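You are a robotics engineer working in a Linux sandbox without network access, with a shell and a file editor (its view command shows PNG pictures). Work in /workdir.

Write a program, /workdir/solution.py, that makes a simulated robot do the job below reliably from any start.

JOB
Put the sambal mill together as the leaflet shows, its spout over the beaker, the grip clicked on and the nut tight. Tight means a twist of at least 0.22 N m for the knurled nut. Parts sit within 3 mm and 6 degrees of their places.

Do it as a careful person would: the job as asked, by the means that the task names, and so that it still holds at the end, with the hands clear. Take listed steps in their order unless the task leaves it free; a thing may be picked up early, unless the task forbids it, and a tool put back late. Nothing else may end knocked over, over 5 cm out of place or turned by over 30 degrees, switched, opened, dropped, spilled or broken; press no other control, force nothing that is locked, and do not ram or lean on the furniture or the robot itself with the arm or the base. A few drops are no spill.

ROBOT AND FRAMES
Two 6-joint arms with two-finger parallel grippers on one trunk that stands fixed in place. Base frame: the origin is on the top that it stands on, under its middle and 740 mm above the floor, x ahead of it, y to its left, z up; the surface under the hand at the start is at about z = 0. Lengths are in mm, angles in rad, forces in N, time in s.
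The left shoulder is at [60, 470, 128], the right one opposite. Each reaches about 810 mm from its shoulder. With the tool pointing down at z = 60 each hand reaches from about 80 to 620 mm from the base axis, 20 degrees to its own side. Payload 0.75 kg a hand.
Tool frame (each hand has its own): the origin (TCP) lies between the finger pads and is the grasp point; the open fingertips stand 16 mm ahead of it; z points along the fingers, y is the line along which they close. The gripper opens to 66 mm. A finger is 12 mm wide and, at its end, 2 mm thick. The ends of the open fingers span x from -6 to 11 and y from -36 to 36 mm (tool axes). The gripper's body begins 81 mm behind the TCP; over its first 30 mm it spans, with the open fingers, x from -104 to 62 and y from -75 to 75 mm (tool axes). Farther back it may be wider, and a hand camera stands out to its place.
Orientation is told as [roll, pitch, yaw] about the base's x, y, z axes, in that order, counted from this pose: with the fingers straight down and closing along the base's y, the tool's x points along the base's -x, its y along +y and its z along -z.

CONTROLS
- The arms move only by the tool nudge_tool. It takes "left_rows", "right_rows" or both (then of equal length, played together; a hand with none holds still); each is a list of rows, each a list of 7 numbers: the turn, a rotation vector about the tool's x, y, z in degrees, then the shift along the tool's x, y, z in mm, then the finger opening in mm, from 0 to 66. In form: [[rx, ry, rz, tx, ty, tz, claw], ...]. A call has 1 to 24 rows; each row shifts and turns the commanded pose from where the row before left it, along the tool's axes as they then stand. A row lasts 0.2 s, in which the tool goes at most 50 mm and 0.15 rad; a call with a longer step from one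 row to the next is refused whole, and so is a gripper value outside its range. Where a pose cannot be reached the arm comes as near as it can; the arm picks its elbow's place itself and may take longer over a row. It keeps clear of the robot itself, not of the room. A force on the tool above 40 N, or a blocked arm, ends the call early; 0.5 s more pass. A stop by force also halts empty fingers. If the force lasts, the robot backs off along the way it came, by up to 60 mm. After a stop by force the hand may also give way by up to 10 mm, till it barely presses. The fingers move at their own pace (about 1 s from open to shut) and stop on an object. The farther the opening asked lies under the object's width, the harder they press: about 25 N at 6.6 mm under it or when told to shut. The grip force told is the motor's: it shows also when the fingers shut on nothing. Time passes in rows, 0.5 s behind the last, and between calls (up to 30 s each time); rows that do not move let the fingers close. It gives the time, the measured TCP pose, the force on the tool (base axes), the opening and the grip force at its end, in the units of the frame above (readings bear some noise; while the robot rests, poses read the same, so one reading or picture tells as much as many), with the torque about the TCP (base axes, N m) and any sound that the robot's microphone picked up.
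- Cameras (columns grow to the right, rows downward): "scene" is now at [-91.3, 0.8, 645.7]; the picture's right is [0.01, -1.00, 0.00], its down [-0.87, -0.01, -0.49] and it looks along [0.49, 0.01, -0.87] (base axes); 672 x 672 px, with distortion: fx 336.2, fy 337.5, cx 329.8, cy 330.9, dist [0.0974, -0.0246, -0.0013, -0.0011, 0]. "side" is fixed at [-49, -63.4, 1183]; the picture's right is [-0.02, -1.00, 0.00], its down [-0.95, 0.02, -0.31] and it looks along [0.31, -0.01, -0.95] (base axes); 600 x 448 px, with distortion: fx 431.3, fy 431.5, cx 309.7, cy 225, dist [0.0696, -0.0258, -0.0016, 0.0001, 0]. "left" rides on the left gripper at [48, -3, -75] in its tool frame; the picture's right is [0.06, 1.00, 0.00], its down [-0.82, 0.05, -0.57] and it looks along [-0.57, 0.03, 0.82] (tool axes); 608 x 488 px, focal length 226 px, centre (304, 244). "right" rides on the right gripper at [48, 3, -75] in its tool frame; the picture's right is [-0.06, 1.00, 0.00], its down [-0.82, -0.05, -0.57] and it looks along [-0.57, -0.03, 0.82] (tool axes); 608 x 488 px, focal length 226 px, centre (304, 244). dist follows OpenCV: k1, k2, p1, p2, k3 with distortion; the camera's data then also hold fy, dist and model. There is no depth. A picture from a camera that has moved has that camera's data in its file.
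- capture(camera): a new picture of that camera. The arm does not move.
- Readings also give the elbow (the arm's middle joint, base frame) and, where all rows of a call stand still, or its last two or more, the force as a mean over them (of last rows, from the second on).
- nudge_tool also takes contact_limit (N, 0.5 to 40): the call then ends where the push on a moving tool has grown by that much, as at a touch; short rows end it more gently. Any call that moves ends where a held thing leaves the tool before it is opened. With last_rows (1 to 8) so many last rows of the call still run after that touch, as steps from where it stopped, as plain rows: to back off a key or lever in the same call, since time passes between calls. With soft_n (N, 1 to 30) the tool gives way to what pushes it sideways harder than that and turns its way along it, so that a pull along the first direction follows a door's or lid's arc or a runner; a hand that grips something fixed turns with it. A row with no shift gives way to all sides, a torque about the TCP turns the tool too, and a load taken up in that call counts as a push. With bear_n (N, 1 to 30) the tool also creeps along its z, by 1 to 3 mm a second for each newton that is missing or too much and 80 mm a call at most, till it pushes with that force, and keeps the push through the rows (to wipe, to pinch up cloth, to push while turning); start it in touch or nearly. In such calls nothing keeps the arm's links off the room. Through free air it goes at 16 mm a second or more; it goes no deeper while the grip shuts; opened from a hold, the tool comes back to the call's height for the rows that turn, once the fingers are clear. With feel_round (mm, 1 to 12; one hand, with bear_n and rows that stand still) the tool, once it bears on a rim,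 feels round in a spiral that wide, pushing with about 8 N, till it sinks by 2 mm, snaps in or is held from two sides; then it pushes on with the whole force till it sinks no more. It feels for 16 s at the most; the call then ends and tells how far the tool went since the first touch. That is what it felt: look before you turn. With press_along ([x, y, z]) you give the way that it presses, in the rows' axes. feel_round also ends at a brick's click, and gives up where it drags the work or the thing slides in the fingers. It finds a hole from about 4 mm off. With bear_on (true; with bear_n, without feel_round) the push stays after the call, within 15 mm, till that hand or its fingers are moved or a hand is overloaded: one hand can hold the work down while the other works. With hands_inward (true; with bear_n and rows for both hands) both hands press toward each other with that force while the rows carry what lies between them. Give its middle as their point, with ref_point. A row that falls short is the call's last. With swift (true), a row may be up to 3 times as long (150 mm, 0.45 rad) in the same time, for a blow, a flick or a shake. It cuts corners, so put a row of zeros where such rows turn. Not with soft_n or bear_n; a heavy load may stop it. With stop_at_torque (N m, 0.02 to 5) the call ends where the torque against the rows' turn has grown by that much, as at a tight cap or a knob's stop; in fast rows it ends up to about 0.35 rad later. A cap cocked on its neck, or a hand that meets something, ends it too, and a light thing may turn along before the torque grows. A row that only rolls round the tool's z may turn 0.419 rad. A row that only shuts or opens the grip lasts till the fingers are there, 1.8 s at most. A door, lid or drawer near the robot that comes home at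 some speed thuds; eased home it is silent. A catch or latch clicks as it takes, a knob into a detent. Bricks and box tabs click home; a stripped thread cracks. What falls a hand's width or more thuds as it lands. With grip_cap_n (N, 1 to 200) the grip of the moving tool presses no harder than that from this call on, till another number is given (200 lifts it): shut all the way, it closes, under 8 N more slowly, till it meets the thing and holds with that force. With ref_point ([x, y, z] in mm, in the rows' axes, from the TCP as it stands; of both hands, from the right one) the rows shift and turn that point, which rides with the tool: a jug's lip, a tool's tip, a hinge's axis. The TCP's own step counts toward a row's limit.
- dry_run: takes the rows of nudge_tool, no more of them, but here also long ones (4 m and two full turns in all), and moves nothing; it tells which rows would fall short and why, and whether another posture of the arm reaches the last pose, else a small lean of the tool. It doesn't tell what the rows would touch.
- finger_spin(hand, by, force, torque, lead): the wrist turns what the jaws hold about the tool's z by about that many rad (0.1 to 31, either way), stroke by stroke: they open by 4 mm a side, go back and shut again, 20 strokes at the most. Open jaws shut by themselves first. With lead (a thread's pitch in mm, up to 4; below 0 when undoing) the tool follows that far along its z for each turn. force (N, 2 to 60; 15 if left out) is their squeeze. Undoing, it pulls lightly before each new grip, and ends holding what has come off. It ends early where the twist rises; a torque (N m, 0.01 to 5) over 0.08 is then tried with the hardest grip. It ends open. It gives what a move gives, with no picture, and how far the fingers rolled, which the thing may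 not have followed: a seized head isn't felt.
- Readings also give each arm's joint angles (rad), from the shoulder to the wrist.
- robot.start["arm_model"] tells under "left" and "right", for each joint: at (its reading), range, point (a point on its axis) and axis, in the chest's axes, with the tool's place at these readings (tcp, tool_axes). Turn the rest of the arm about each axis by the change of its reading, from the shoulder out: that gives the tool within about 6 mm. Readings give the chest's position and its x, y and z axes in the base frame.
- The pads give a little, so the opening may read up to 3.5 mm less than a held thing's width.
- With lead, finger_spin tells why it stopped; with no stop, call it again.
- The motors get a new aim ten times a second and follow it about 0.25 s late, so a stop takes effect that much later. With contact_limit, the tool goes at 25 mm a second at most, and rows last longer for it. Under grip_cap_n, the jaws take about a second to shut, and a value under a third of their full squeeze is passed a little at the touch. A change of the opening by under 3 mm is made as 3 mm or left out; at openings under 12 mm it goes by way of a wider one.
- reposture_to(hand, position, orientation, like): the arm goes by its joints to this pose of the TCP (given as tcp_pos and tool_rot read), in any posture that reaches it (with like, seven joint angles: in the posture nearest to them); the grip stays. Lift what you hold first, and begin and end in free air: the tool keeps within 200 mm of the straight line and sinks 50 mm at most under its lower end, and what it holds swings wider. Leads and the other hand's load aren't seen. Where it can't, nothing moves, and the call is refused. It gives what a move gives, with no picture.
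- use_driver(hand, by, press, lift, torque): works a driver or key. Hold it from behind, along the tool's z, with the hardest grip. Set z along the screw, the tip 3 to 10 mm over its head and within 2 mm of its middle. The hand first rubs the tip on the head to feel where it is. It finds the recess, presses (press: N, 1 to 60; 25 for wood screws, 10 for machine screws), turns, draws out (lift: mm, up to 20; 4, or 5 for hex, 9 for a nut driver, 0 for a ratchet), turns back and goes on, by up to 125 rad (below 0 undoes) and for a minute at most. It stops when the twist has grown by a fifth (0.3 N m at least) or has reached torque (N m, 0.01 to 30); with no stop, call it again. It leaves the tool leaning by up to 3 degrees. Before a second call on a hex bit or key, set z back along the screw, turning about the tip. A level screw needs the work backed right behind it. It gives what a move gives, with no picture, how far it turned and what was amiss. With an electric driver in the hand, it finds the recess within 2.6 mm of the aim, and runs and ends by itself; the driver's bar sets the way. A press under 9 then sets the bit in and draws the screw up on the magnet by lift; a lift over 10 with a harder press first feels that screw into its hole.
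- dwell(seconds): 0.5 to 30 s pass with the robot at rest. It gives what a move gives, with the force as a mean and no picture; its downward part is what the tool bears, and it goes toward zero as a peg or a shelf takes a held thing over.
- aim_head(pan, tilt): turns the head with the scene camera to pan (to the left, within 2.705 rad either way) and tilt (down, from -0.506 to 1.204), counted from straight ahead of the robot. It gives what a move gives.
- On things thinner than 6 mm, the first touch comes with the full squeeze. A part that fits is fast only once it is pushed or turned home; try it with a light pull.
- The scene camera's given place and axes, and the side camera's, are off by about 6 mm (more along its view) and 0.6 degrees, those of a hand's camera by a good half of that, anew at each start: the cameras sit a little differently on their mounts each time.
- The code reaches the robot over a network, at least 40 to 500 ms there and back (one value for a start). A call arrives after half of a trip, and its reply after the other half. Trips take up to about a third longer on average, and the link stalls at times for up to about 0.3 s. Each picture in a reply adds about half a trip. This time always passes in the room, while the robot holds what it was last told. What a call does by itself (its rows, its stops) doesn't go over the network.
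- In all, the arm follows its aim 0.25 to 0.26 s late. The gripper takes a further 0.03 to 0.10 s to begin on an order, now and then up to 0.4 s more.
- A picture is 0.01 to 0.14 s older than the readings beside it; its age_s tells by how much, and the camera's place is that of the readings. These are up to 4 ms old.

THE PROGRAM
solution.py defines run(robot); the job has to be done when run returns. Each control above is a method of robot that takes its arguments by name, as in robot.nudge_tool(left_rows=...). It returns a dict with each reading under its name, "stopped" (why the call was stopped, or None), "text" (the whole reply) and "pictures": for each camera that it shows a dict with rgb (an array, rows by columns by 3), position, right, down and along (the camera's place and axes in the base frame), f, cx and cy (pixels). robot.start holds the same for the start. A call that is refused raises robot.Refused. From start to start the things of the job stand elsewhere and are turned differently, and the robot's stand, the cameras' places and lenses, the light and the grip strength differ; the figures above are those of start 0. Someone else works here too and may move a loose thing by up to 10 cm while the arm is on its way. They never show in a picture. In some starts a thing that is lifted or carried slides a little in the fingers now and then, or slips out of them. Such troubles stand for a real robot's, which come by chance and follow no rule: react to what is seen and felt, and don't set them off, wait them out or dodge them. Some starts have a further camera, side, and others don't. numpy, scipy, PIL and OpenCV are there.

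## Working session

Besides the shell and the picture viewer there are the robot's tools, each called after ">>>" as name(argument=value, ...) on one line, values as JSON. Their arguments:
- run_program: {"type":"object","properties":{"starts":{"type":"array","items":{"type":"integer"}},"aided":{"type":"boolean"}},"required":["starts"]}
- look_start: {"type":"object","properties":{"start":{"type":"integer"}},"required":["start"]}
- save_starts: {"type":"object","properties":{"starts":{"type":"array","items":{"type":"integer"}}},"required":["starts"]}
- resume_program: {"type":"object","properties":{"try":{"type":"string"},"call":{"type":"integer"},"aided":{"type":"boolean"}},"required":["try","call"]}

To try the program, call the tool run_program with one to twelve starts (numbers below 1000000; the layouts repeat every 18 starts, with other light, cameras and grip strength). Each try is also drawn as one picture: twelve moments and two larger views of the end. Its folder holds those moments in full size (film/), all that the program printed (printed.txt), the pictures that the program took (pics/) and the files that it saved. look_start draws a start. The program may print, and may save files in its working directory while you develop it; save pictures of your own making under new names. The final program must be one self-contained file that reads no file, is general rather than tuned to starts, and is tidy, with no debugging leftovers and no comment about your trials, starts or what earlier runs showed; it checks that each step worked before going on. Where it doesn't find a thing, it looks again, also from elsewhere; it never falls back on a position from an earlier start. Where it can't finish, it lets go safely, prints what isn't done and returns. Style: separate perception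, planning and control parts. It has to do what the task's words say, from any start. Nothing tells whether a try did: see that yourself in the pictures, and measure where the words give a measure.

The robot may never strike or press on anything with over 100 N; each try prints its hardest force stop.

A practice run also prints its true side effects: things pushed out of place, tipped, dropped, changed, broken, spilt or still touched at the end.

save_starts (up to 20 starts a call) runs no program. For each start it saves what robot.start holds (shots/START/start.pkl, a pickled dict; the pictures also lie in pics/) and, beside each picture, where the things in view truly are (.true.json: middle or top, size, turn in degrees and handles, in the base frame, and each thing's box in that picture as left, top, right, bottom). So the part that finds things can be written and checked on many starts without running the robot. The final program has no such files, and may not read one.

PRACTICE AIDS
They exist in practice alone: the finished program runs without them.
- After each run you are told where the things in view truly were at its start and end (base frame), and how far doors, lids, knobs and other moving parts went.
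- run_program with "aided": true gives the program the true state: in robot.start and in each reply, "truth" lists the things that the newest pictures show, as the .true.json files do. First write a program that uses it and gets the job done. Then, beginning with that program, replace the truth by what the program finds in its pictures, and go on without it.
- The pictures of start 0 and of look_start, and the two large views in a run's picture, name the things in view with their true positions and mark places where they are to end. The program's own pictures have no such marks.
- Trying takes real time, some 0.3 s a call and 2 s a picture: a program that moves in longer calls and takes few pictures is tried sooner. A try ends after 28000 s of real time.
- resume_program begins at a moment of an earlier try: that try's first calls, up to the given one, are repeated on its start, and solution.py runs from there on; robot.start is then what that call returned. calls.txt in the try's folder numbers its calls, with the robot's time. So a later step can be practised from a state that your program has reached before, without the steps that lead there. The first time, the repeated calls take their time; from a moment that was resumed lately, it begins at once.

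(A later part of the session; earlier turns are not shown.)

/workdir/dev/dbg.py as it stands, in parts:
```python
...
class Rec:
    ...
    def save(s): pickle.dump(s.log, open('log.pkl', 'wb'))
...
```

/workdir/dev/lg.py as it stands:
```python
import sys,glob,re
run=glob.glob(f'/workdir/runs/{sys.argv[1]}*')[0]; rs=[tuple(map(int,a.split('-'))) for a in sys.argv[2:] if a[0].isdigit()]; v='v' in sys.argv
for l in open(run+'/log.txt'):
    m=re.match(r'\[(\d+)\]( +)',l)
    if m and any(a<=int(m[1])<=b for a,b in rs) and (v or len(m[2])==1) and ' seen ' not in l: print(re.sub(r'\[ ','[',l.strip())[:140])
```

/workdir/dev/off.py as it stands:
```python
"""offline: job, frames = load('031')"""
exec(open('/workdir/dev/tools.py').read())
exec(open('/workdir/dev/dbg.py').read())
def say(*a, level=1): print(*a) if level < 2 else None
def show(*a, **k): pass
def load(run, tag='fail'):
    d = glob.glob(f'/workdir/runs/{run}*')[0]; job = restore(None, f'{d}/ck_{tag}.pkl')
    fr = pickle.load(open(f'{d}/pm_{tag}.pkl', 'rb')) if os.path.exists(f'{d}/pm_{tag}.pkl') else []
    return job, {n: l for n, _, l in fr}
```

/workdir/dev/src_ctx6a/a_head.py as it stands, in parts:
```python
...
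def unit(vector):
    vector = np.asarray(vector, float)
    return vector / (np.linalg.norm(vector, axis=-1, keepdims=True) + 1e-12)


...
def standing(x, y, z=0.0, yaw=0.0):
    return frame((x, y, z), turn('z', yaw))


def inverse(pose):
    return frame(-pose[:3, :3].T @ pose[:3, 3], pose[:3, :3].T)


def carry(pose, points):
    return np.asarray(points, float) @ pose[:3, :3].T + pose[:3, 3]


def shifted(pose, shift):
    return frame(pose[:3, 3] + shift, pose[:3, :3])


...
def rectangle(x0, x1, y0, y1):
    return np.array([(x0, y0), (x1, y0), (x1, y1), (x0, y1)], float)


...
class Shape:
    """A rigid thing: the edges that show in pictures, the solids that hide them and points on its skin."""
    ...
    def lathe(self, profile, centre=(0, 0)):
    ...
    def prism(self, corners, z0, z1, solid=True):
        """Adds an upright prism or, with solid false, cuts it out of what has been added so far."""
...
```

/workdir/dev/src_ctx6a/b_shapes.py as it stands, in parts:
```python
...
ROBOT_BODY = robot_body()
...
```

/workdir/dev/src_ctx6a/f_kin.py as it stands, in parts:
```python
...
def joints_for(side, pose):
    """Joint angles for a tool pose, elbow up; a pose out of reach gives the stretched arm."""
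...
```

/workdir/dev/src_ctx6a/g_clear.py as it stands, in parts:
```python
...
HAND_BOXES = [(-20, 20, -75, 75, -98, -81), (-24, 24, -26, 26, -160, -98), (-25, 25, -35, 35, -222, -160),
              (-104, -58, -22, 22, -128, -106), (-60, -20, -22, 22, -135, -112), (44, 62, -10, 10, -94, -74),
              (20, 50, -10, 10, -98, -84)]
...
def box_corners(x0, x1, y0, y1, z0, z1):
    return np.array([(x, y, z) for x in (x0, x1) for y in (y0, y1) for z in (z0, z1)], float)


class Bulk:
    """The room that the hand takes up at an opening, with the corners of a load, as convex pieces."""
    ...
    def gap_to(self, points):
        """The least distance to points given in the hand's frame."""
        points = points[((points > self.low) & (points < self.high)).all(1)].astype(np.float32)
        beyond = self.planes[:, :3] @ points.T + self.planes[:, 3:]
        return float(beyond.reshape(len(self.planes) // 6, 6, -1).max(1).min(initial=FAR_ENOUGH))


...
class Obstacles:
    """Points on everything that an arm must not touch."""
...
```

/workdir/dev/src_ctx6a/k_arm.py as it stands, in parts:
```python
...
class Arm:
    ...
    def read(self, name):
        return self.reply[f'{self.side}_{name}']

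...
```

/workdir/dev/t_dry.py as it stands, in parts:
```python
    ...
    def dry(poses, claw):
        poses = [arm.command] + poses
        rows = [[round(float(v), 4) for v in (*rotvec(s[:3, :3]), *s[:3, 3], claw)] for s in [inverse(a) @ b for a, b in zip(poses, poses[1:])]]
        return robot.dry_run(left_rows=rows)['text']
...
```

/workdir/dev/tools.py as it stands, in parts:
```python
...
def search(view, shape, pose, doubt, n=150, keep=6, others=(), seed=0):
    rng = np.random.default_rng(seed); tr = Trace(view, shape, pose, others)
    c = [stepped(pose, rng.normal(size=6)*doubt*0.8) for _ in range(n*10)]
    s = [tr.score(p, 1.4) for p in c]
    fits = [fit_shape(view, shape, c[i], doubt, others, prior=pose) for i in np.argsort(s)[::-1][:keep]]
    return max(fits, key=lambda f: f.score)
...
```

```bash
cd /workdir/dev; cat > d1.py <<'P'
exec(open('off.py').read())
import re, collections
D = pickle.load(open('/workdir/runs/039_start4/dry.pkl','rb'))
obs = Obstacles(ROBOT_BODY); names = ['tipL','tipR','finL','finR','rail','motor','wrist','d405','brack','cam','cbr']
B = []
for d in D:
    m = re.search(r'\(row (\d+): the arm would meet.*?short by ([\d.]+) mm', d['text'])
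    if m and int(m[1]) > 3:
        k = int(m[1]) - 1; u = unit(d['poses'][k-1][:3,3] - d['poses'][k][:3,3]); pose = shifted(d['poses'][k], u * float(m[2])); hit = True
    elif m: pose = d['poses'][2]; hit = 'early'
    elif 'every' in d['text']: pose = d['poses'][-1]; hit = False
    else: continue
    bulk = Bulk(d['claw']); pts = carry(inverse(pose), obs.points)
    beyond = (bulk.planes[:, :3] @ pts.T + bulk.planes[:, 3:]).reshape(-1, 6, len(pts)).max(1)
    i, j = np.unravel_index(beyond.argmin(), beyond.shape)
    B.append(dict(foot=d['foot'], pose=pose, hit=hit, claw=d['claw'], gap=beyond.min(), piece=names[i], at=obs.points[j], joints=joints_for('left', pose)))
pickle.dump(B, open('bound.pkl','wb'))
for foot in (0,1):
    for hit in (True, False, 'early'):
        g = collections.defaultdict(list)
        for b in B:
            if b['foot']==foot and b['hit']==hit: g[b['piece'], (b['at'][2] > 46.5) + 1*(b['at'][2] > 110.5) if not foot else 1*(b['at'][2] > 20.5)].append(b['gap'])
        for k in sorted(g): print(foot, hit, k, len(g[k]), np.percentile(g[k],[0,10,50,90,100]).round(0))
P
python d1.py
```

```text
0 True ('brack', np.int64(1)) 2 [-3. -2. -1. -0.  0.]
0 True ('brack', np.int64(2)) 1 [-2. -2. -2. -2. -2.]
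0 True ('cam', np.int64(1)) 5 [-6. -5. -2. 15. 26.]
0 True ('cam', np.int64(2)) 16 [-5. -2.  1.  5.  5.]
0 True ('d405', np.int64(0)) 4 [-2. -1.  2.  5.  6.]
0 True ('d405', np.int64(1)) 7 [-5. -5.  5.  7.  9.]
0 True ('d405', np.int64(2)) 28 [-6. -1.  3.  8. 11.]
0 True ('finL', np.int64(0)) 9 [-5. -3. -1.  2.  7.]
0 True ('finL', np.int64(1)) 12 [-11.  -7.  -2.   2.   6.]
0 True ('finL', np.int64(2)) 10 [-7. -6. -3.  1.  2.]
0 True ('finR', np.int64(0)) 2 [-2. -2.  0.  2.  3.]
0 True ('finR', np.int64(1)) 14 [-9. -8. -1.  8.  8.]
0 True ('finR', np.int64(2)) 5 [-3. -3. -2.  0.  1.]
0 True ('rail', np.int64(1)) 12 [-7. -6. -2.  4.  6.]
0 True ('rail', np.int64(2)) 27 [-6. -4.  0.  5.  6.]
0 True ('tipL', np.int64(0)) 15 [-1. -1.  3.  7. 12.]
0 True ('tipL', np.int64(1)) 3 [-4. -3. -3. -0.  0.]
0 True ('tipL', np.int64(2)) 3 [-5. -4.  0.  1.  1.]
0 True ('tipR', np.int64(0)) 11 [-4. -3.  1.  4.  6.]
0 True ('tipR', np.int64(1)) 3 [-3. -2.  3.  8. 10.]
0 True ('tipR', np.int64(2)) 2 [6. 6. 6. 7. 7.]
0 True ('wrist', np.int64(2)) 3 [ 1.  2.  3. 12. 15.]
0 False ('brack', np.int64(2)) 1 [-3. -3. -3. -3. -3.]
0 False ('cam', np.int64(1)) 7 [-8. -8. -6. -3. -2.]
0 False ('cam', np.int64(2)) 7 [ -5.   3.  13.  75. 109.]
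0 False ('d405', np.int64(1)) 3 [-6. -6. -5. -5. -5.]
0 False ('d405', np.int64(2)) 7 [ -9.   2.  24.  62. 103.]
0 False ('finL', np.int64(0)) 5 [-5. -4. -1.  2.  2.]
0 False ('finL', np.int64(1)) 15 [-10.  -8.  -5.   2.  10.]
0 False ('finL', np.int64(2)) 13 [-9. -9. -2. 14. 28.]
0 False ('finR', np.int64(0)) 8 [-14.  -7.   2.  42.  77.]
0 False ('finR', np.int64(1)) 11 [-11. -11.  -9.  -1.   2.]
0 False ('finR', np.int64(2)) 16 [-3. -0.  9. 24. 29.]
0 False ('rail', np.int64(1)) 11 [-8. -7. -4.  5.  7.]
0 False ('rail', np.int64(2)) 10 [-1.  0.  3. 29. 44.]
0 False ('tipL', np.int64(0)) 1 [12. 12. 12. 12. 12.]
0 False ('tipL', np.int64(1)) 1 [-5. -5. -5. -5. -5.]
0 False ('tipL', np.int64(2)) 8 [ 3. 10. 28. 35. 37.]
0 False ('tipR', np.int64(0)) 1 [64. 64. 64. 64. 64.]
0 False ('tipR', np.int64(1)) 4 [-6. -5. -4.  1.  3.]
0 False ('tipR', np.int64(2)) 3 [ 2.  3.  6. 17. 19.]
0 False ('wrist', np.int64(2)) 13 [-9. -9. -3. 10. 40.]
0 early ('finL', np.int64(0)) 1 [31. 31. 31. 31. 31.]
0 early ('rail', np.int64(0)) 1 [66. 66. 66. 66. 66.]
0 early ('rail', np.int64(2)) 3 [41. 42. 46. 48. 48.]
0 early ('wrist', np.int64(2)) 1 [50. 50. 50. 50. 50.]
1 True ('cam', np.int64(1)) 31 [-6.  0. 10. 26. 34.]
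1 True ('d405', np.int64(0)) 7 [ 5.  5.  8. 24. 24.]
1 True ('d405', np.int64(1)) 29 [-7. -1. 13. 34. 36.]
1 True ('finL', np.int64(0)) 34 [ 6. 12. 22. 29. 32.]
1 True ('finL', np.int64(1)) 58 [-5. -0. 14. 26. 30.]
1 True ('finR', np.int64(0)) 35 [ 9. 11. 19. 26. 31.]
1 True ('finR', np.int64(1)) 26 [ 0.  4. 15. 27. 29.]
1 True ('motor', np.int64(1)) 1 [16. 16. 16. 16. 16.]
1 True ('rail', np.int64(1)) 36 [-0. 11. 21. 29. 33.]
1 True ('tipL', np.int64(0)) 27 [ 5.  7. 18. 25. 29.]
1 True ('tipL', np.int64(1)) 6 [10. 11. 33. 36. 37.]
1 True ('tipR', np.int64(0)) 32 [-3.  2. 16. 28. 31.]
1 True ('tipR', np.int64(1)) 7 [ 3.  9. 21. 34. 36.]
1 True ('wrist', np.int64(1)) 3 [11. 13. 21. 25. 25.]
1 False ('cam', np.int64(1)) 2 [-7. -7. -6. -6. -6.]
1 False ('d405', np.int64(1)) 1 [-10. -10. -10. -10. -10.]
1 False ('finL', np.int64(1)) 4 [-6. -6. -1.  8. 10.]
1 False ('finR', np.int64(0)) 1 [75. 75. 75. 75. 75.]
1 False ('rail', np.int64(1)) 1 [0. 0. 0. 0. 0.]
1 False ('tipL', np.int64(0)) 2 [-4.  1. 24. 46. 52.]
1 False ('wrist', np.int64(1)) 5 [2. 3. 5. 7. 8.]
1 early ('d405', np.int64(1)) 1 [8. 8. 8. 8. 8.]
1 early ('tipR', np.int64(1)) 1 [23. 23. 23. 23. 23.]
```

```bash
cd /workdir/dev; cat > d2.py <<'P'
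exec(open('off.py').read())
B = pickle.load(open('bound.pkl','rb'))
from PIL import Image, ImageDraw
def surf(claw):
    wedge = np.vstack([box_corners(-2.5, 8, 0, 2, 17, 17), box_corners(-18, 16.4, 0, 22, -27, -27)])
    fingers = [(piece + (0, claw / 2, 0)) * (1, sign, 1) for piece in (wedge, box_corners(-20, 18, 5, 30, -81, -25)) for sign in (-1, 1)]
    pcs = fingers + [box_corners(*b) for b in HAND_BOXES]; rng = np.random.default_rng(0); out = []
    for p in pcs:
        for a in range(len(p)):
            for b in range(a): out.append(np.linspace(p[a], p[b], 12))
    return np.vstack(out)
S = {c: surf(c) for c in (20., 46., 66.)}
P = [carry(b['pose'], S[b['claw']]) - (60, 470, 0) for b in B if b['foot'] and b['hit'] is True or (b['foot'] and b['hit'] is False and b['gap'] > 15)]
P = np.vstack(P); W = 420
im = Image.new('RGB', (W * 3, W * 2), 'white'); dr = ImageDraw.Draw(im)
for k, (z0, z1) in enumerate(((0, 25), (25, 50), (50, 85), (85, 120), (120, 160), (160, 200))):
    q = P[(P[:, 2] > z0) & (P[:, 2] <= z1) & (np.abs(P[:, :2]) < 205).all(1)]; ox, oy = k % 3 * W + W / 2, k // 3 * W + W / 2
    for x, y, _ in q: dr.point((ox + x, oy - y), 'black')
    for r in (66, 108): dr.ellipse((ox - r, oy - r, ox + r, oy + r), outline='red')
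    for r in (100, 150): dr.rectangle((ox - r, oy - r, ox + r, oy + r), outline='blue')
    dr.text((ox - 200, oy - 200), f'z {z0}-{z1}', 'green')
im.save('/workdir/v/a.png')
P
python d2.py
```

```text
(no output)
```

View /workdir/v/a.png

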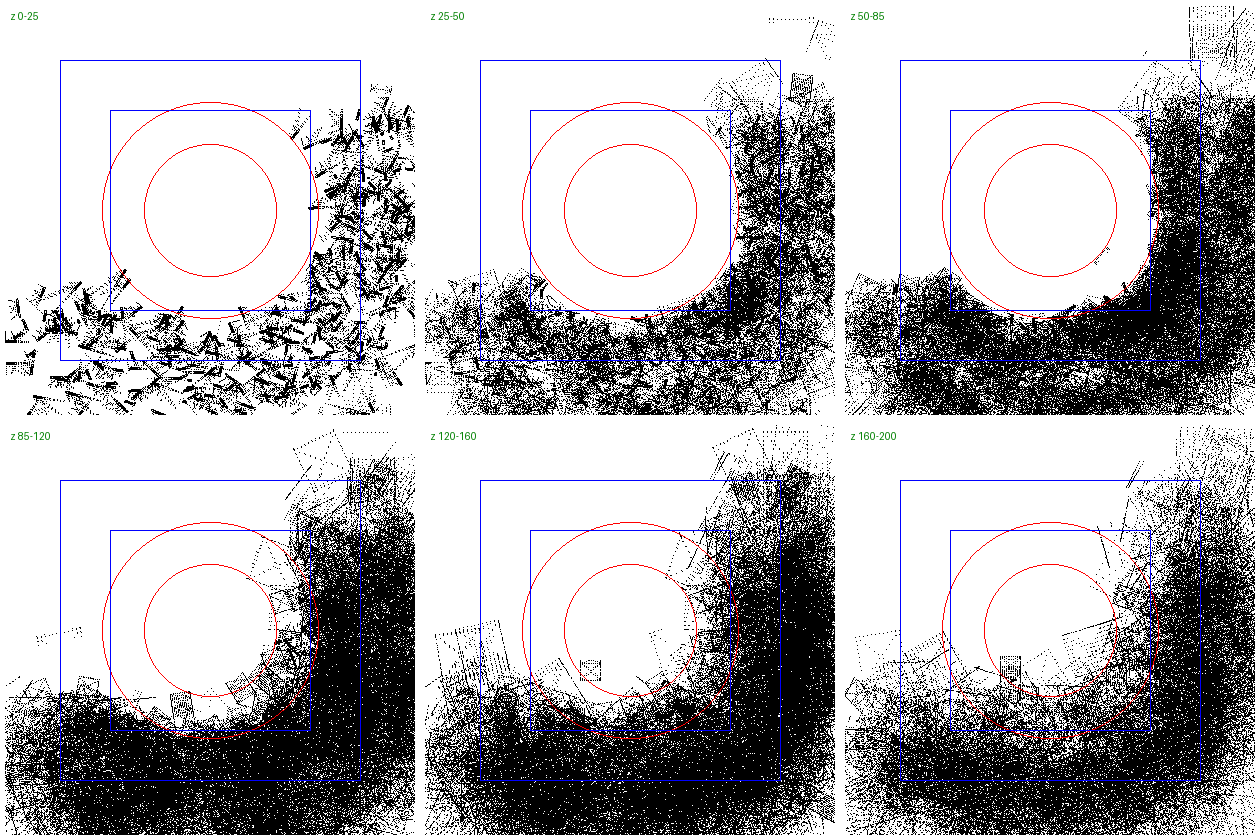

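```bash
cd /workdir/dev; cat > d3.py <<'P'
exec(open('off.py').read())
B = pickle.load(open('bound.pkl','rb'))
def test(profile):
    foot = Shape().lathe(profile).prism(rectangle(-215, 0, -62, 62), 0, 85)
    obs = Obstacles([(foot, standing(60, 470))])
    g = np.array([(Bulk(b['claw']).gap_to(carry(inverse(b['pose']), obs.points)), b['hit'] is True, b['joints'][2], b['joints'][4]) for b in B if b['foot'] and b['hit'] != 'early'])
    print(profile, np.percentile(g[g[:,1]>0,0],[0,10,25,50,75,90,97,100]).round(0), np.sort(g[g[:,1]==0,0]).round(0)); return g
test([(0,0),(108,0),(108,85),(66,85),(62,150),(0,150)])
g=test([(0,0),(108,0),(108,85),(80,85),(80,160),(0,160)])
test([(0,0),(112,0),(112,85),(80,90),(75,160),(0,160)])
print(g[(g[:,1]>0)&(g[:,0]>10)].round(0))
P
python d3.py
```

```text
[(0, 0), (108, 0), (108, 85), (66, 85), (62, 150), (0, 150)] [-16.  -6.  -1.   2.   6.  10.  13.  29.] [-10.  -8.  -6.  -5.  -5.  -5.   0.   2.   2.   2.   5.   5.   7.   8.  40.  40.]
[(0, 0), (108, 0), (108, 85), (80, 85), (80, 160), (0, 160)] [-17.  -8.  -3.   2.   5.   9.  13.  29.] [-18. -11. -10.  -9.  -9.  -8.  -8.  -8.  -8.  -5.  -5.  -5.   2.   7.  40.  40.]
[(0, 0), (112, 0), (112, 85), (80, 90), (75, 160), (0, 160)] [-18.  -9.  -4.  -1.   3.   7.  11.  29.] [-16. -11.  -8.  -7.  -7.  -7.  -6.  -6.  -6.  -6.  -5.  -5.   2.   7.  38.  40.]
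[[ 11.   1. 151.  39.]
 [ 10.   1. 146.  65.]
 [ 10.   1. 155.  42.]
 [ 13.   1. 140.  80.]
 [ 13.   1. 152.  51.]
 [ 14.   1. 152.  49.]
 [ 11.   1. 137.  84.]
 [ 12.   1. 145.  49.]
 [ 11.   1. 150.  58.]
 [ 16.   1. 139.  85.]
 [ 15.   1. 144.  82.]
 [ 10.   1. 152.  59.]
 [ 14.   1. 152.  68.]
 [ 10.   1. 153.  46.]
 [ 11.   1. 151.  43.]
 [ 29.   1. 142.  70.]
 [ 14.   1. 136.  85.]
 [ 10.   1. 147.  72.]
 [ 13.   1. 155.  45.]
 [ 13.   1. 152.  49.]
 [ 12.   1. 153.  45.]
 [ 13.   1. 145.  82.]]
```

```bash
cd /workdir/dev; python lg.py 037_start14 727-790 v | grep -v -E "CHECKPOINT|Traceback|firm" | cut -c1-150 | head -70; python sh.py 037_start14 730-745 size=400 cols=3
```

```text
[727] stroke 198.50 [0.52 0.44 0.3 -0.03] [0.36 0.28 0.15 -0.18]
[728] TWIST [0.28 0.35 0.41 0.36]
[730] mill 0.66 1390.67 tip [-1.44 1.47 2.18] [-0.06 0.08 -0.25]
[730] turn crank 0.45 646.41 -2.28
[732] plan grip right 3.77 True [81.53 28.75 90.03 -1.8 46.24 6.11] [47.99 17.11 96.02 77.18 66.84 72.61]
[734] part grip 0.57 378.38 [-1.36 1.86 1.34 0. -0. 0.71] [0.21 0.3 0.59]
[737] part grip 0.57 483.84 [-0.5 -0.15 0.66 -0. -0. 0.04] [0.16 0.23 0.32]
[738]   down [-0.21 -2.9 -26.89] 8.00 [1.1 1. 3.1]
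[739]   down [0.48 0.81 -18.89] 8.00 [0. 0.6 3.6]
[740]   down [0.38 0.04 -12.18] 6.30 [0.6 0.3 3.1]
[741]   down [0.37 -0.07 -8.77] 4.06 [0.7 1.7 4.4]
[742]   down [0.37 -0.07 -8.47] 2.92 [-0.1 0.7 9. ]
[743]   down [0.35 -0.2 -8.48] 3.70 [-2.3 -4.5 12.2]
[743] TROUBLE something is in the way of the fingers at the grip
[743] fit:2031 > take:1876 Trouble('something is in the way of the fingers at the grip')
[751] mill 0.70 1623.97 tip [-0.79 -2.46 3.38] [-0.07 -0.37 -0.25]
[751] turn crank 0.50 466.63 -2.61
[753] plan grip right 3.80 True [81.96 24.16 100.33 -4.32 30.53 8.4 ] [49.92 15.79 91.22 64.25 65.12 84. ]
[756] part grip 0.60 401.76 [-0.65 2.13 -0.07 -0. -0. 0.46] [0.2 0.33 0.53]
[759] part grip 0.60 506.78 [-0.26 0.01 0.22 0. 0. -0.17] [0.16 0.24 0.27]
[760]   down [-0.76 -1.99 -25.68] 8.00 [-0.7 -1.9 3.4]
[761]   down [-1.12 -1.27 -19.9 ] 8.00 [0.5 1. 3.3]
[762]   down [-1.05 0.04 -12.2 ] 6.63 [1.1 1.1 3.2]
[763]   down [-1.05 -0.05 -9.09] 4.07 [0.4 -0.8 9. ]
[764]   down [-1. -0. -9.01] 3.03 [-0.2 -1.6 11.9]
[765]   down [-0.95 -0.09 -9.04] 3.99 [-0.7 -5.1 16.5]
[765] TROUBLE something is in the way of the fingers at the grip
[765] fit:2031 > take:1876 Trouble('something is in the way of the fingers at the grip')
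[772] mill 0.70 1620.49 tip [-0.58 -2.36 3.22] [-0.06 -0.38 -0.24]
[772] turn crank 0.50 466.49 -2.65
[774] plan grip right 4.47 True [81.57 28.44 90.23 -1.72 46.15 5.76] [47.99 17.11 96.02 77.18 66.84 72.61]
[776] part grip 0.59 377.12 [-0.52 1.74 -0.28 -0. 0. 0.57] [0.21 0.3 0.58]
[779] part grip 0.58 480.56 [-0.26 0.36 0.4 0. 0. -0.28] [0.16 0.23 0.33]
[780]   down [-0.22 -2.94 -27.57] 8.00 [-0.3 1.5 3.7]
[781]   down [0.37 -0.43 -19.57] 8.00 [-0.7 1. 2.6]
[782]   down [0.48 -0.56 -13.27] 6.52 [-0.7 0.9 3. ]
[783]   down [0.58 0.88 -8.46] 4.42 [-1.3 -0.9 5.4]
[784]   down [0.58 0.88 -8.36] 2.82 [-2.7 -5.3 7.5]
[785]   down [0.58 0.88 -8.36] 3.69 [-3.6 -11.7 14.1]
[785] TROUBLE something is in the way of the fingers at the grip
[785] fit:2031 > take:1876 Trouble('something is in the way of the fingers at the grip')
```

View /workdir/v/a.png

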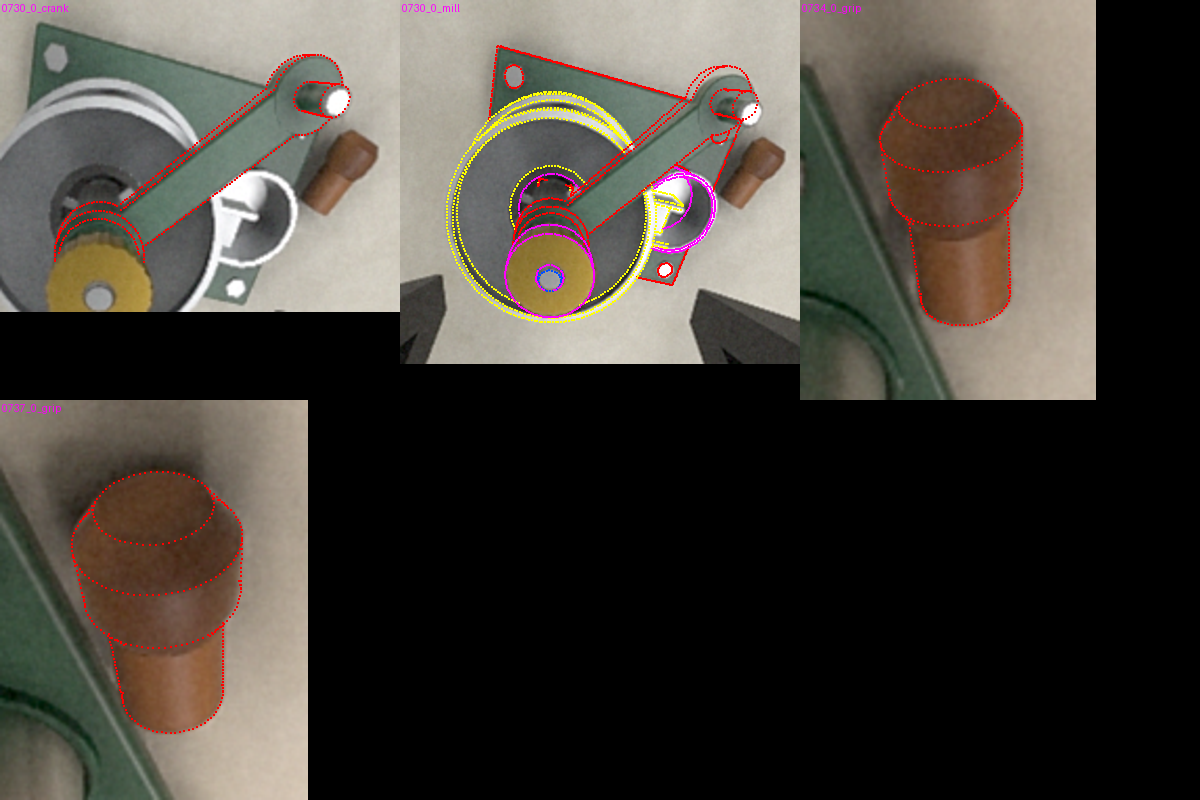

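```bash
cd /workdir/dev; python lg.py 037_start4 1-200 | grep -v -E "CHECKPOINT|Traceback|firm" | cut -c1-150 | head -60; ls ../runs/037_start4/film | head -20
```

```text
[5] mill 0.77 1548.71 tip [11.27 -16.7 -28.24] [2.72 -6.48 0.62]
[8] mill 0.74 1417.73 tip [18.17 11.02 1.91] [0.32 1.08 0.19]
[11] mill 0.72 1245.90 tip [10.69 -5.74 -2.13] [-2.09 3.16 -0.58]
[14] mill 0.76 1248.99 tip [-6.52 -5.65 -1.49] [0.44 -0.25 -1.43]
[17] mill 0.78 1348.77 tip [-7.6 11.69 2.39] [1.01 3.86 1.74]
[19] mill 0.73 1286.08 tip [12.6 -2.57 -0.92] [-0.33 -0.28 -1.93]
[22] mill 0.78 1204.78 tip [-0.89 -3.66 1.9 ] [-0.25 0.33 -0.88]
[24] mill 0.71 1111.49 tip [2.77 -2.92 7.93] [0.36 0.08 -0.86]
[24] cal [142.16 24.02 0.52 2.16 -1. -1.57 -6.21 2.57 1.24 1.66 -0.29 0.16 -4.4 -0.65 0.56] [[-3.52 -4.21 12.01 -0.51 0.07 -1.53] [4.98 -0.8
[26] plan beaker left 1.73 True [-87.49 14.18 110.86 0.44 64.96 2.29] [-86.97 21.33 97.34 -10.57 57.12 -112.07]
[28] part beaker 0.79 773.86 [-3.88 -3.66 -1.22 0. 0. 0. ] [0.14 0.18 0.25]
[31] part beaker 0.86 1008.51 [-0.47 -1.2 0. 0. 0. 0. ] [0.09 0.1 0.1 ]
[39] at [0.04 -0.31 1.52] [0.69 0.67 -0.62]
[40] width 49.70 32.60
[43] held beaker 0.55 957.84 [-1.15 1.24 -1.27 3.79 -0.48 -0.07]
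[44] TEXT None |
[44] TROUBLE the left arm was held up
[44] fit:2032 > put:1989 > bring_over:1916 > travel:1703 > route:1707 > go:1533 Trouble('the left arm was held up')
[70] plan beaker left 1.54 True [-79.64 8.37 119.49 -8.98 58.91 -44.51] [-86.97 21.33 97.34 -10.57 57.12 -112.07]
[72] part beaker 0.79 768.69 [-0.41 -5.08 -1.27 0. 0. 0. ] [0.15 0.16 0.24]
[75] part beaker 0.07 1070.87 [-2.04 3.07 0. 0. 0. 0. ] [0.49 0.4 0.6 ]
[75] TROUBLE the beaker is not where it was
[75] fit:2031 > take:1871 > sight_loose:995 Trouble('the beaker is not where it was')
[81] plan beaker left 1.46 True [-66.02 5.02 124.25 -12.77 47.66 -102.64] [-86.97 21.33 97.34 -10.57 57.12 -112.07]
[83] part beaker 0.85 853.96 [3.65 -0.97 -1.03 0. 0. 0. ] [0.13 0.13 0.2 ]
[86] part beaker 0.75 1021.70 [-0.22 -2.7 0. 0. 0. 0. ] [0.11 0.11 0.11]
[94] at [0.23 -0.32 1.1 ] [0.43 0.59 -0.84]
[95] width 50.00 32.80
[98] held beaker 0.62 937.39 [0.14 -1.3 -1.71 0.72 1.99 0.01]
[99] TEXT stopped in row 7 (left hand): the force on the tool passed its limit at 40 N (the readings are from after the stop); the commanded
[99] TROUBLE the left arm was held up
[99] fit:2032 > put:1989 > bring_over:1916 > travel:1703 > route:1707 > go:1533 Trouble('the left arm was held up')
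[123] plan beaker left 1.60 True [-79.7 8.17 119.84 -10.24 57.49 -53.77] [-86.97 21.33 97.34 -10.57 57.12 -112.07]
[125] part beaker 0.78 705.35 [1.12 2. -1. 0. 0. 0. ] [0.17 0.17 0.3 ]
[128] part beaker 0.80 1036.91 [-0.98 -1.78 0. 0. 0. 0. ] [0.11 0.09 0.1 ]
[136] at [0.57 -0.8 0.79] [0.55 0.69 -0.67]
[137] width 50.00 32.40
[140] held beaker 0.63 946.49 [-1.07 0.18 -1.91 3.91 -0.16 -0.09]
[141] TEXT None | stops so far: 1, the hardest at 40 N
[141] TROUBLE the left arm was held up
[141] fit:2032 > put:1989 > bring_over:1916 > travel:1703 > route:1707 > go:1533 Trouble('the left arm was held up')
[143] TROUBLE it found no way there; nothing moved
[143] recover:2121 > set_down:2011 > travel:1703 > route:1707 > go:1526 > anchor:1541 > g:2195 > call:67 > _answer:53 Refused('it found no w
[166] plan beaker left 1.62 True [-81.09 9.74 117.57 -7.54 60.47 -36.93] [-86.97 21.33 97.34 -10.57 57.12 -112.07]
[168] part beaker 0.79 800.54 [-0.15 -0.34 -1. 0. 0. 0. ] [0.13 0.16 0.24]
[171] part beaker 0.83 1025.32 [-0.7 -1.11 0. 0. 0. 0. ] [0.1 0.1 0.1]
[179] at [-0.46 0.28 1.43] [0.46 0.68 -0.4 ]
[180] width 50.00 32.90
[183] held beaker 0.54 944.08 [-1.51 0.07 -3.71 2.57 -0.48 -0.06]
[184] TEXT None | stops so far: 1, the hardest at 40 N
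[184] TROUBLE the left arm was held up
[184] fit:2032 > put:1989 > bring_over:1916 > travel:1703 > route:1707 > go:1533 Trouble('the left arm was held up')
[184] persist:2134 Trouble(Trouble('the left arm was held up'))
00_0s.png
01_28s.png
02_45s.png
03_69s.png
04_96s.png
05_121s.png
06_144s.png
07_175s.png
08_206s.png
09_250s.png
10_293s.png
11_348s.png
```

View /workdir/runs/037_start4/film.png

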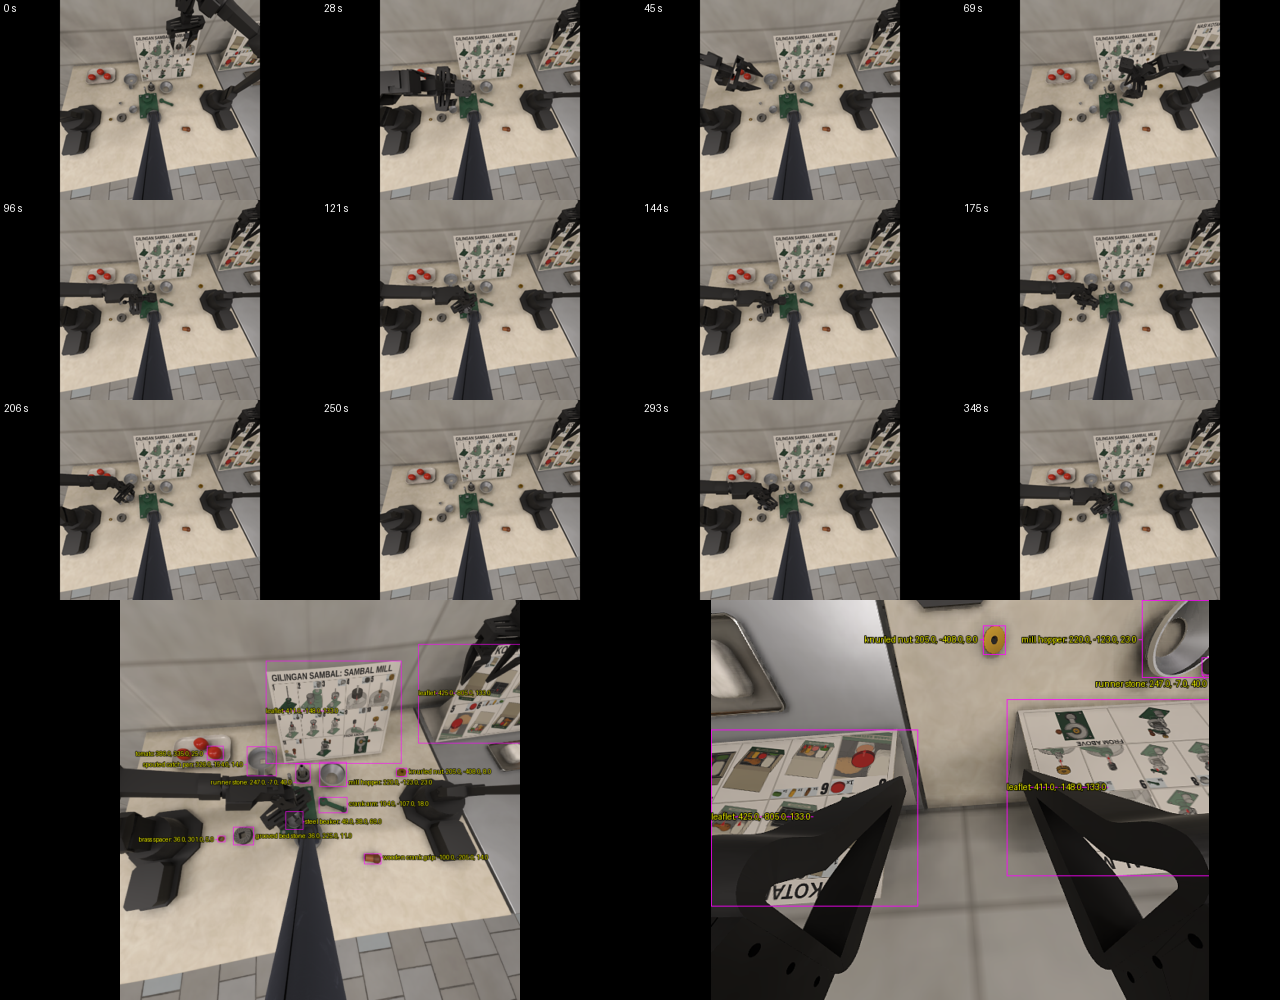

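```bash
cd /workdir/runs/037_start4/pics; ls | head -30; python - <<'P'
from PIL import Image
import glob
fs=[f for f in sorted(glob.glob('*.png')) if 'scene' not in f and 'side' not in f][2:8]
im=Image.new('RGB',(608*3,488*2))
for k,f in enumerate(fs): im.paste(Image.open(f),(k%3*608,k//3*488))
im.resize((1368,732)).save('/workdir/v/a.png')
P
```

```text
000_left.json
000_left.png
000_right.json
000_right.png
000_scene.json
000_scene.png
000_side.json
000_side.png
003_scene.json
003_scene.png
006_left.json
006_left.png
010_left.json
010_left.png
014_left.json
014_left.png
020_left.json
020_left.png
025_right.json
025_right.png
028_right.json
028_right.png
033_right.json
033_right.png
035_right.json
035_right.png
038_scene.json
038_scene.png
041_left.json
041_left.png
```

View /workdir/v/a.png

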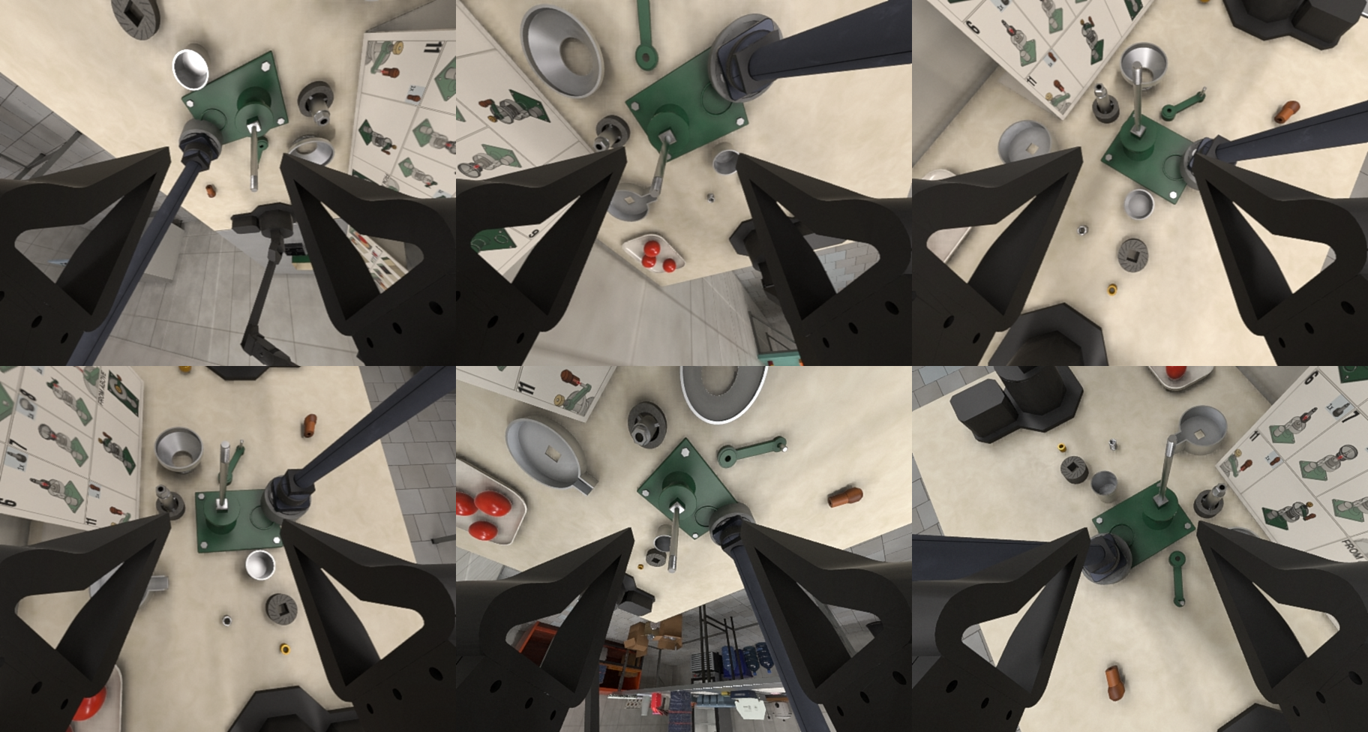

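```bash
cd /workdir/dev; cp -r src src_ctx7a; cat src/d_survey.py src/e_hand.py
```

```text
# ======================================================================================================
# Perception: finding the things on the table
# ======================================================================================================

TABLE_X, TABLE_Y, CELL = (-190.0, 720.0), (-580.0, 580.0), 2.5
TABLE_GRID = np.stack(np.meshgrid(np.arange(*TABLE_X, CELL), np.arange(*TABLE_Y, CELL), indexing='ij'), -1)

# Of each part: its colour, the radius and height of its bulk, and the yaws at which it looks different.
LOOKS = {'beaker': ('grey', 26, 36, (0,)), 'pan': ('grey', 52, 20, range(0, 360, 12)),
         'stone': ('dark', 28, 14, range(0, 90, 15)), 'spacer': ('brass', 9, 6, (0,)),
         'runner': ('dark', 29, 18, (0, 15, 30, 45)), 'hopper': ('grey', 48, 36, (0,)),
         'crank': ('green', 16, 9, range(0, 360, 8)), 'spring': ('grey', 10, 9, (0,)), 'nut': ('brass', 16, 9, (0,)),
         'grip': ('wood', 16, 14, range(0, 360, 15))}
RESTING_DOUBT = (6, 6, 2, 0.6, 0.6, 6)
LYING = frame((0, 0, 14.0), turn('y', -84)) @ frame((0, 0, -24))


def at_rest(name):
    """A part's pose on the table, before it is shifted and turned."""
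    return LYING if name == 'grip' else np.eye(4)


def settled(name, pose, eye):
    """The pose moved along the line of sight till the part is within a millimetre of the table, if it is near it."""
    height = carry(pose, SHAPES[name].cloud)[:, 2].min()
    sight = middle_of(name, pose) - eye
    return shifted(pose, sight / sight[2] * (np.clip(height, -1, 1) - height)) if height < 7 else pose


def ramp(values, low, high):
    return np.clip((values - low) / (high - low), 0, 1).astype(np.float32)


def from_above(view, layer, z):
    """A layer of the picture, laid out on the table's grid at this height."""
    pixels = view.project(np.dstack([TABLE_GRID, np.full(TABLE_GRID.shape[:2], z)])).astype(np.float32)
    return cv2.remap(layer.astype(np.float32), pixels[..., 0], pixels[..., 1], cv2.INTER_LINEAR)


def colour_layers(view):
    """How much each pixel looks like each material, judged against the bare table around it."""
    tone = np.log(cv2.GaussianBlur(view.rgb.astype(np.float32), (0, 0), 0.7) + 3)
    tone = np.dstack([tone.mean(2), tone[..., 0] - tone[..., 1], tone[..., 1] - tone[..., 2]])
    spots = view.project(np.dstack([TABLE_GRID, np.zeros(TABLE_GRID.shape[:2])])[20:-80:3, 40:-40:3].reshape(-1, 3))
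    spots = np.round(spots[view.shows(spots)]).astype(np.intp)
    table = np.median(tone[spots[:, 1], spots[:, 0]], 0)
    for limits in ((0.3, 0.06, 0.08), (0.12, 0.04, 0.05)):
        bare = ((np.abs(tone - table) < limits).all(2) & ~view.blocked).astype(np.float32)[..., None]
        sums = cv2.blur(cv2.blur(np.dstack([tone * bare, bare]), (61, 61)), (61, 61))
        table = (sums[..., :3] + 0.02 * table) / (sums[..., 3:] + 0.02)
    light, red, yellow = np.moveaxis(tone - table, 2, 0)
    grey = ramp(np.abs(red), 0.16, 0.1) * ramp(yellow, 0.16, 0.08) * ramp(light + 2 * yellow, -0.16, -0.36)
    layers = {'grey': grey, 'dark': grey * ramp(light, -0.35, -0.55), 'green': ramp(red, -0.12, -0.25),
              'brass': ramp(yellow - red, 0.05, 0.2) * ramp(red, -0.02, 0.05),
              'wood': ramp(red, 0.16, 0.28) * ramp(red, 0.9, 0.7) * ramp(yellow - red, 0.15, 0.0),
              'any': np.maximum(ramp(light, -0.25, -0.45), ramp(np.hypot(red, yellow), 0.12, 0.2))}
    return {name: layer * ~view.blocked for name, layer in layers.items()}


def peaks(scores, count, floor, apart):
    """Table positions of the highest local peaks."""
    found = np.argwhere((scores == ndimage.maximum_filter(scores, int(apart / CELL))) & (scores > floor))
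    found = found[np.argsort(-scores[found[:, 0], found[:, 1]])[:count]]
    return TABLE_GRID[found[:, 0], found[:, 1]]


def disc_mean(grid, radius):
    size = 2 * int(round(radius / CELL)) + 1
    disc = cv2.getStructuringElement(cv2.MORPH_ELLIPSE, (size, size)).astype(np.float32)
    return cv2.filter2D(grid, -1, disc / disc.sum())


def covered_by(view, things, border):
    return np.any([silhouette(view, shape, pose, border) for shape, pose in things], 0)


def find_base(view):
    """The base's fit in a picture of the whole table, or None."""
    green = from_above(view, colour_layers(view)['green'], PLATE_TOP)
    middles = peaks(disc_mean(green, 70), 1, 0.3, 100)
    if not len(middles):
        return None
    starts = [standing(*middles[0], 0, yaw) @ frame((25, 0, 0)) for yaw in range(0, 360, 6)]
    bare = Group([(SHAPES[name], np.eye(4), 1.0) for name in ('base', 'spindle')])
    fit = seek_shape(view, bare, starts, (10, 10, 6, 0.7, 0.7, 4), 36, ROBOT_BODY, keep=5)
    return fit if fit.score > 0.3 else None


def find_leaflet(view, base):
    """The pose of the leaflet, which leans somewhere behind the base, or None."""
    starts = [standing(base[0, 3] + 200, y, 0, yaw) @ frame(axes=turn('y', 26))
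              for y in (-280, 0, 280) for yaw in (-4, 0, 4)]
    fit = seek_shape(view, SHAPES['leaflet'], starts, (10, 10, 4, 0.7, 2, 4), 145, keep=5)
    return fit.pose if fit.score > 0.3 else None


def find_clutter(view, known):
    """Points that stand for whatever else lies on the table."""
    strange = colour_layers(view)['any'] * ~covered_by(view, known, 9)
    cells = TABLE_GRID[::4, ::4][(disc_mean(from_above(view, strange, 10), 8) > 0.5)[::4, ::4]]
    return np.vstack([np.c_[cells, np.full(len(cells), z)] for z in (10, 30, 50)])


class Search:
    """Seeks parts in one picture; known lists the (shape, pose) of all that stands fixed."""

    def __init__(self, view, known):
        self.view, self.known, self.free = view, known, ~covered_by(view, known, 2)
        self.layers = {name: layer * self.free for name, layer in colour_layers(view).items()}

    def shown(self, name, pose):
        """The share of a part so placed that the picture would show."""
        pixels = self.view.project(carry(pose, SHAPES[name].cloud))
        at = np.round(pixels[self.view.shows(pixels)]).astype(np.intp)
        return self.free[at[:, 1], at[:, 0]].sum() / len(pixels)

    def merit(self, name, fit):
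        """How well the edges and the colours inside and round a fit bear it out."""
        outline, near, wide = (silhouette(self.view, SHAPES[name], fit.pose, border) for border in (0, 2, 5))
        inside, outside = outline & self.free & ~self.view.blocked, wide & ~near
        if not inside.any() or not outside.any():
            return 0.0
        layer = self.layers[LOOKS[name][0]]
        filled = min(1.0, layer[inside].mean() / 0.45)
        return fit.score * min(1.0, 1.6 * self.shown(name, fit.pose)) * filled * (1 - layer[outside].mean()) ** 2

    def recheck(self, name, pose):
        """(merit, name, pose) of a part near where it is supposed to be."""
        fit = seek_shape(self.view, SHAPES[name], [pose], RESTING_DOUBT, 9, self.known, keep=2)
        return self.merit(name, fit), name, fit.pose

    def sightings(self, name):
        """(merit, name, pose) wherever the part may be."""
        colour, radius, height, _ = LOOKS[name]
        grid = from_above(self.view, self.layers[colour], height)
        around = from_above(self.view, np.maximum(self.layers[colour], self.layers['any']), height)
        near, wide = 1.1 * radius + 5, 1.5 * radius + 14
        rim = (disc_mean(around, wide) * wide ** 2 - disc_mean(around, near) * near ** 2) / (wide ** 2 - near ** 2)
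        starts = [standing(x, y) @ at_rest(name)
                  for x, y in peaks(disc_mean(grid, radius) - rim, 5, 0.12, 2 * radius)]
        fits = [seek_resting(self.view, name, start, 10 + 0.15 * radius, self.known) for start in starts]
        return [(self.merit(name, fit), name, fit.pose) for fit in fits]


def share_out(found):
    """Gives each part at most one (merit, pose) and each place at most one part, so that the merits add up best."""
    names, places, best = sorted({name for _, name, _ in found}), [], {}
    for merit, name, pose in sorted(found, key=lambda entry: -entry[0]):
        middle = middle_of(name, pose)[:2]
        near = [np.linalg.norm(middle - place) < 0.7 * (LOOKS[name][1] + radius) + 8 for place, radius in places]
        if not any(near):
            places.append((middle, LOOKS[name][1]))
        if merit > 0.25:
            best.setdefault((names.index(name), (near + [True]).index(True)), (merit, pose))
    merits = np.zeros((len(names), len(places)))
    for at, (merit, _) in best.items():
        merits[at] = merit ** 2
    return {names[row]: best[row, column] for row, column in zip(*linear_sum_assignment(-merits))
            if (row, column) in best}


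def middle_of(name, pose):
    return carry(pose, (0, 0, SHAPES[name].high[2] / 2))


def seek_resting(view, name, start, reach, others, doubt=RESTING_DOUBT):
    """Seeks a part that rests on the table near the start, at any yaw."""
    middle = middle_of(name, start)
    starts = [frame(middle, turn('z', yaw)) @ shifted(start, -middle) for yaw in LOOKS[name][3]]
    return seek_shape(view, SHAPES[name], starts, doubt, reach, others, keep=3 if len(starts) < 5 else 6)
# ======================================================================================================
# Perception: the hands' cameras
# ======================================================================================================

# Corners of the +y finger when shut: front and back of the tip, and a point up each of those two edges.
FINGER = np.array([(7.7, 0.3, 17.7), (-2.0, 0.0, 16.4), (16.4, 21.4, -27.0), (-25.6, 6.6, -48.1)])


def finger_corners(opening):
    return [(FINGER + (0, opening / 2, 0)) * (1, sign, 1) for sign in (-1, 1)]


def mask_fingers(view, hand, opening):
    """Marks the pixels that the fingers and their rail cover."""
    covered = np.zeros(view.blocked.shape, np.uint8)
    covered[-25:] = 1
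    for corners, border in zip(finger_corners(opening), (0, view.size[0])):
        front, back, upper, lower = view.project(carry(hand, corners))
        outline = [back, front, upper, (border, upper[1] - 6), (border, view.size[1]), (lower[0], view.size[1]), lower]
        cv2.fillPoly(covered, [np.round(outline).astype(np.int32)], 1)
    view.blocked = cv2.dilate(covered, np.ones((5, 5), np.uint8)) > 0


def doubt_from_camera(camera, pose, shift, swing):
    """The covariance of a thing's pose that comes from doubt about the camera's place and axes."""
    lever = np.eye(6)
    lever[:3, 3:] = np.radians(np.cross(np.eye(3), pose[:3, 3] - camera[:3, 3])).T
    return lever @ np.diag(np.repeat([shift, swing], 3) ** 2.0) @ lever.T


def fit_mount(picture, mount, opening):
    """Fits the fingers in a hand camera's picture; gives the camera's true pose on the hand and the fit's score."""
    view, fingers = View(picture), Shape(1.5)
    view.pose = mount
    for front, back, upper, lower in finger_corners(opening):
        for start, end in ((front, back), (front, upper), (back, lower)):
            fingers.line(start + 0.05 * (end - start), start + 0.88 * (end - start))
    doubt = doubt_from_camera(mount, np.eye(4), 3.5, 0.3)
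    fit = seek_shape(view, fingers, [frame((0, 0, z)) for z in range(-9, 10, 3)], doubt, 9, keep=5)
    fit = fit_shape(view, fingers, fit.pose, doubt, spreads=(1.3, 1.0, 0.9), prior=np.eye(4))
    return inverse(fit.pose) @ mount, fit.score


class Calibration:
    """The offsets of the arms' joint readings and the base's place, as the hands' sights of the base tell them."""

    def __init__(self, base):
        self.prior = np.r_[base[:2, 3], yaw_of(base), np.zeros(12)]
        self.state, self.sights = self.prior, []

    @property
    def base(self):
        return standing(*self.state[:2], 0, self.state[2])

    def offsets(self, side, state=None):
        first = 3 if side == 'left' else 9
        return (self.state if state is None else state)[first:first + 6]

    def count(self, side):
        return sum(sight[0] == side for sight in self.sights)

    def add(self, side, joints, view, fit):
        """Takes in a fit of the base, made with the arm at these joint angles."""
        doubt = 4 * fit.covariance + doubt_from_camera(view.pose, fit.pose, 1.0, 0.25)
        self.sights.append((side, joints - self.offsets(side), inverse(tool_pose(side, joints)) @ fit.pose,
                            np.linalg.cholesky(np.linalg.inv(doubt)).T))
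        self.state = least_squares(self._misfit, self.state, loss='soft_l1', f_scale=2.0, max_nfev=12).x

    def _misfit(self, state):
        base = standing(*state[:2], 0, state[2])
        misses = [weight @ step_between(tool_pose(side, read + self.offsets(side, state)) @ seen, base)
                  for side, read, seen, weight in self.sights]
        return np.concatenate(misses + [(state - self.prior) / np.r_[8, 8, 1.5, np.full(12, 1.8)]])


def upright(pose):
    """The pose with its tilt taken out."""
    return frame(pose[:3, 3], aligning(pose[:3, 2], UP) @ pose[:3, :3])


def without_spin(pose, like):
    """The pose turned about its own z till it differs from the other by a tilt alone."""
    return frame(pose[:3, 3], aligning(like[:3, 2], pose[:3, 2]) @ like[:3, :3])


def seek_held(view, name, hand, held, doubt, others):
    """Fits a part in the fingers; held is its supposed pose in the hand's frame and doubt is in the hand's axes.
    Where the picture agrees much better with a part that has visibly slid, that fit is given."""
    shape, pose = SHAPES[name], hand @ held
    lever = np.eye(6)
    lever[:3, 3:] = np.radians(np.cross(np.eye(3), pose[:3, 3] - carry(hand, (3, 0, 10)))).T
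    lever = lever @ np.kron(np.eye(2), hand[:3, :3])
    near, far = (lever @ np.diag(np.square(sizes)) @ lever.T for sizes in (doubt, (4, 0.8, 4, 2, 8, 2)))
    firm = probe_shape(view, shape, pose, near, near, others, tries=100, keep=2)
    slid = probe_shape(view, shape, pose, far, far, others, tries=500, keep=5)
    moved = Trace(view, shape, firm.pose, others).distance(firm.pose, slid.pose)
    say('  firm/slid', firm.score, slid.score, moved, step_between(firm.pose, slid.pose), level=2)
    fit = slid if slid.score > firm.score + 0.08 and moved > 1.0 else firm
    if name in ROUND:
        fit.pose = without_spin(fit.pose, pose)
    return fit
```

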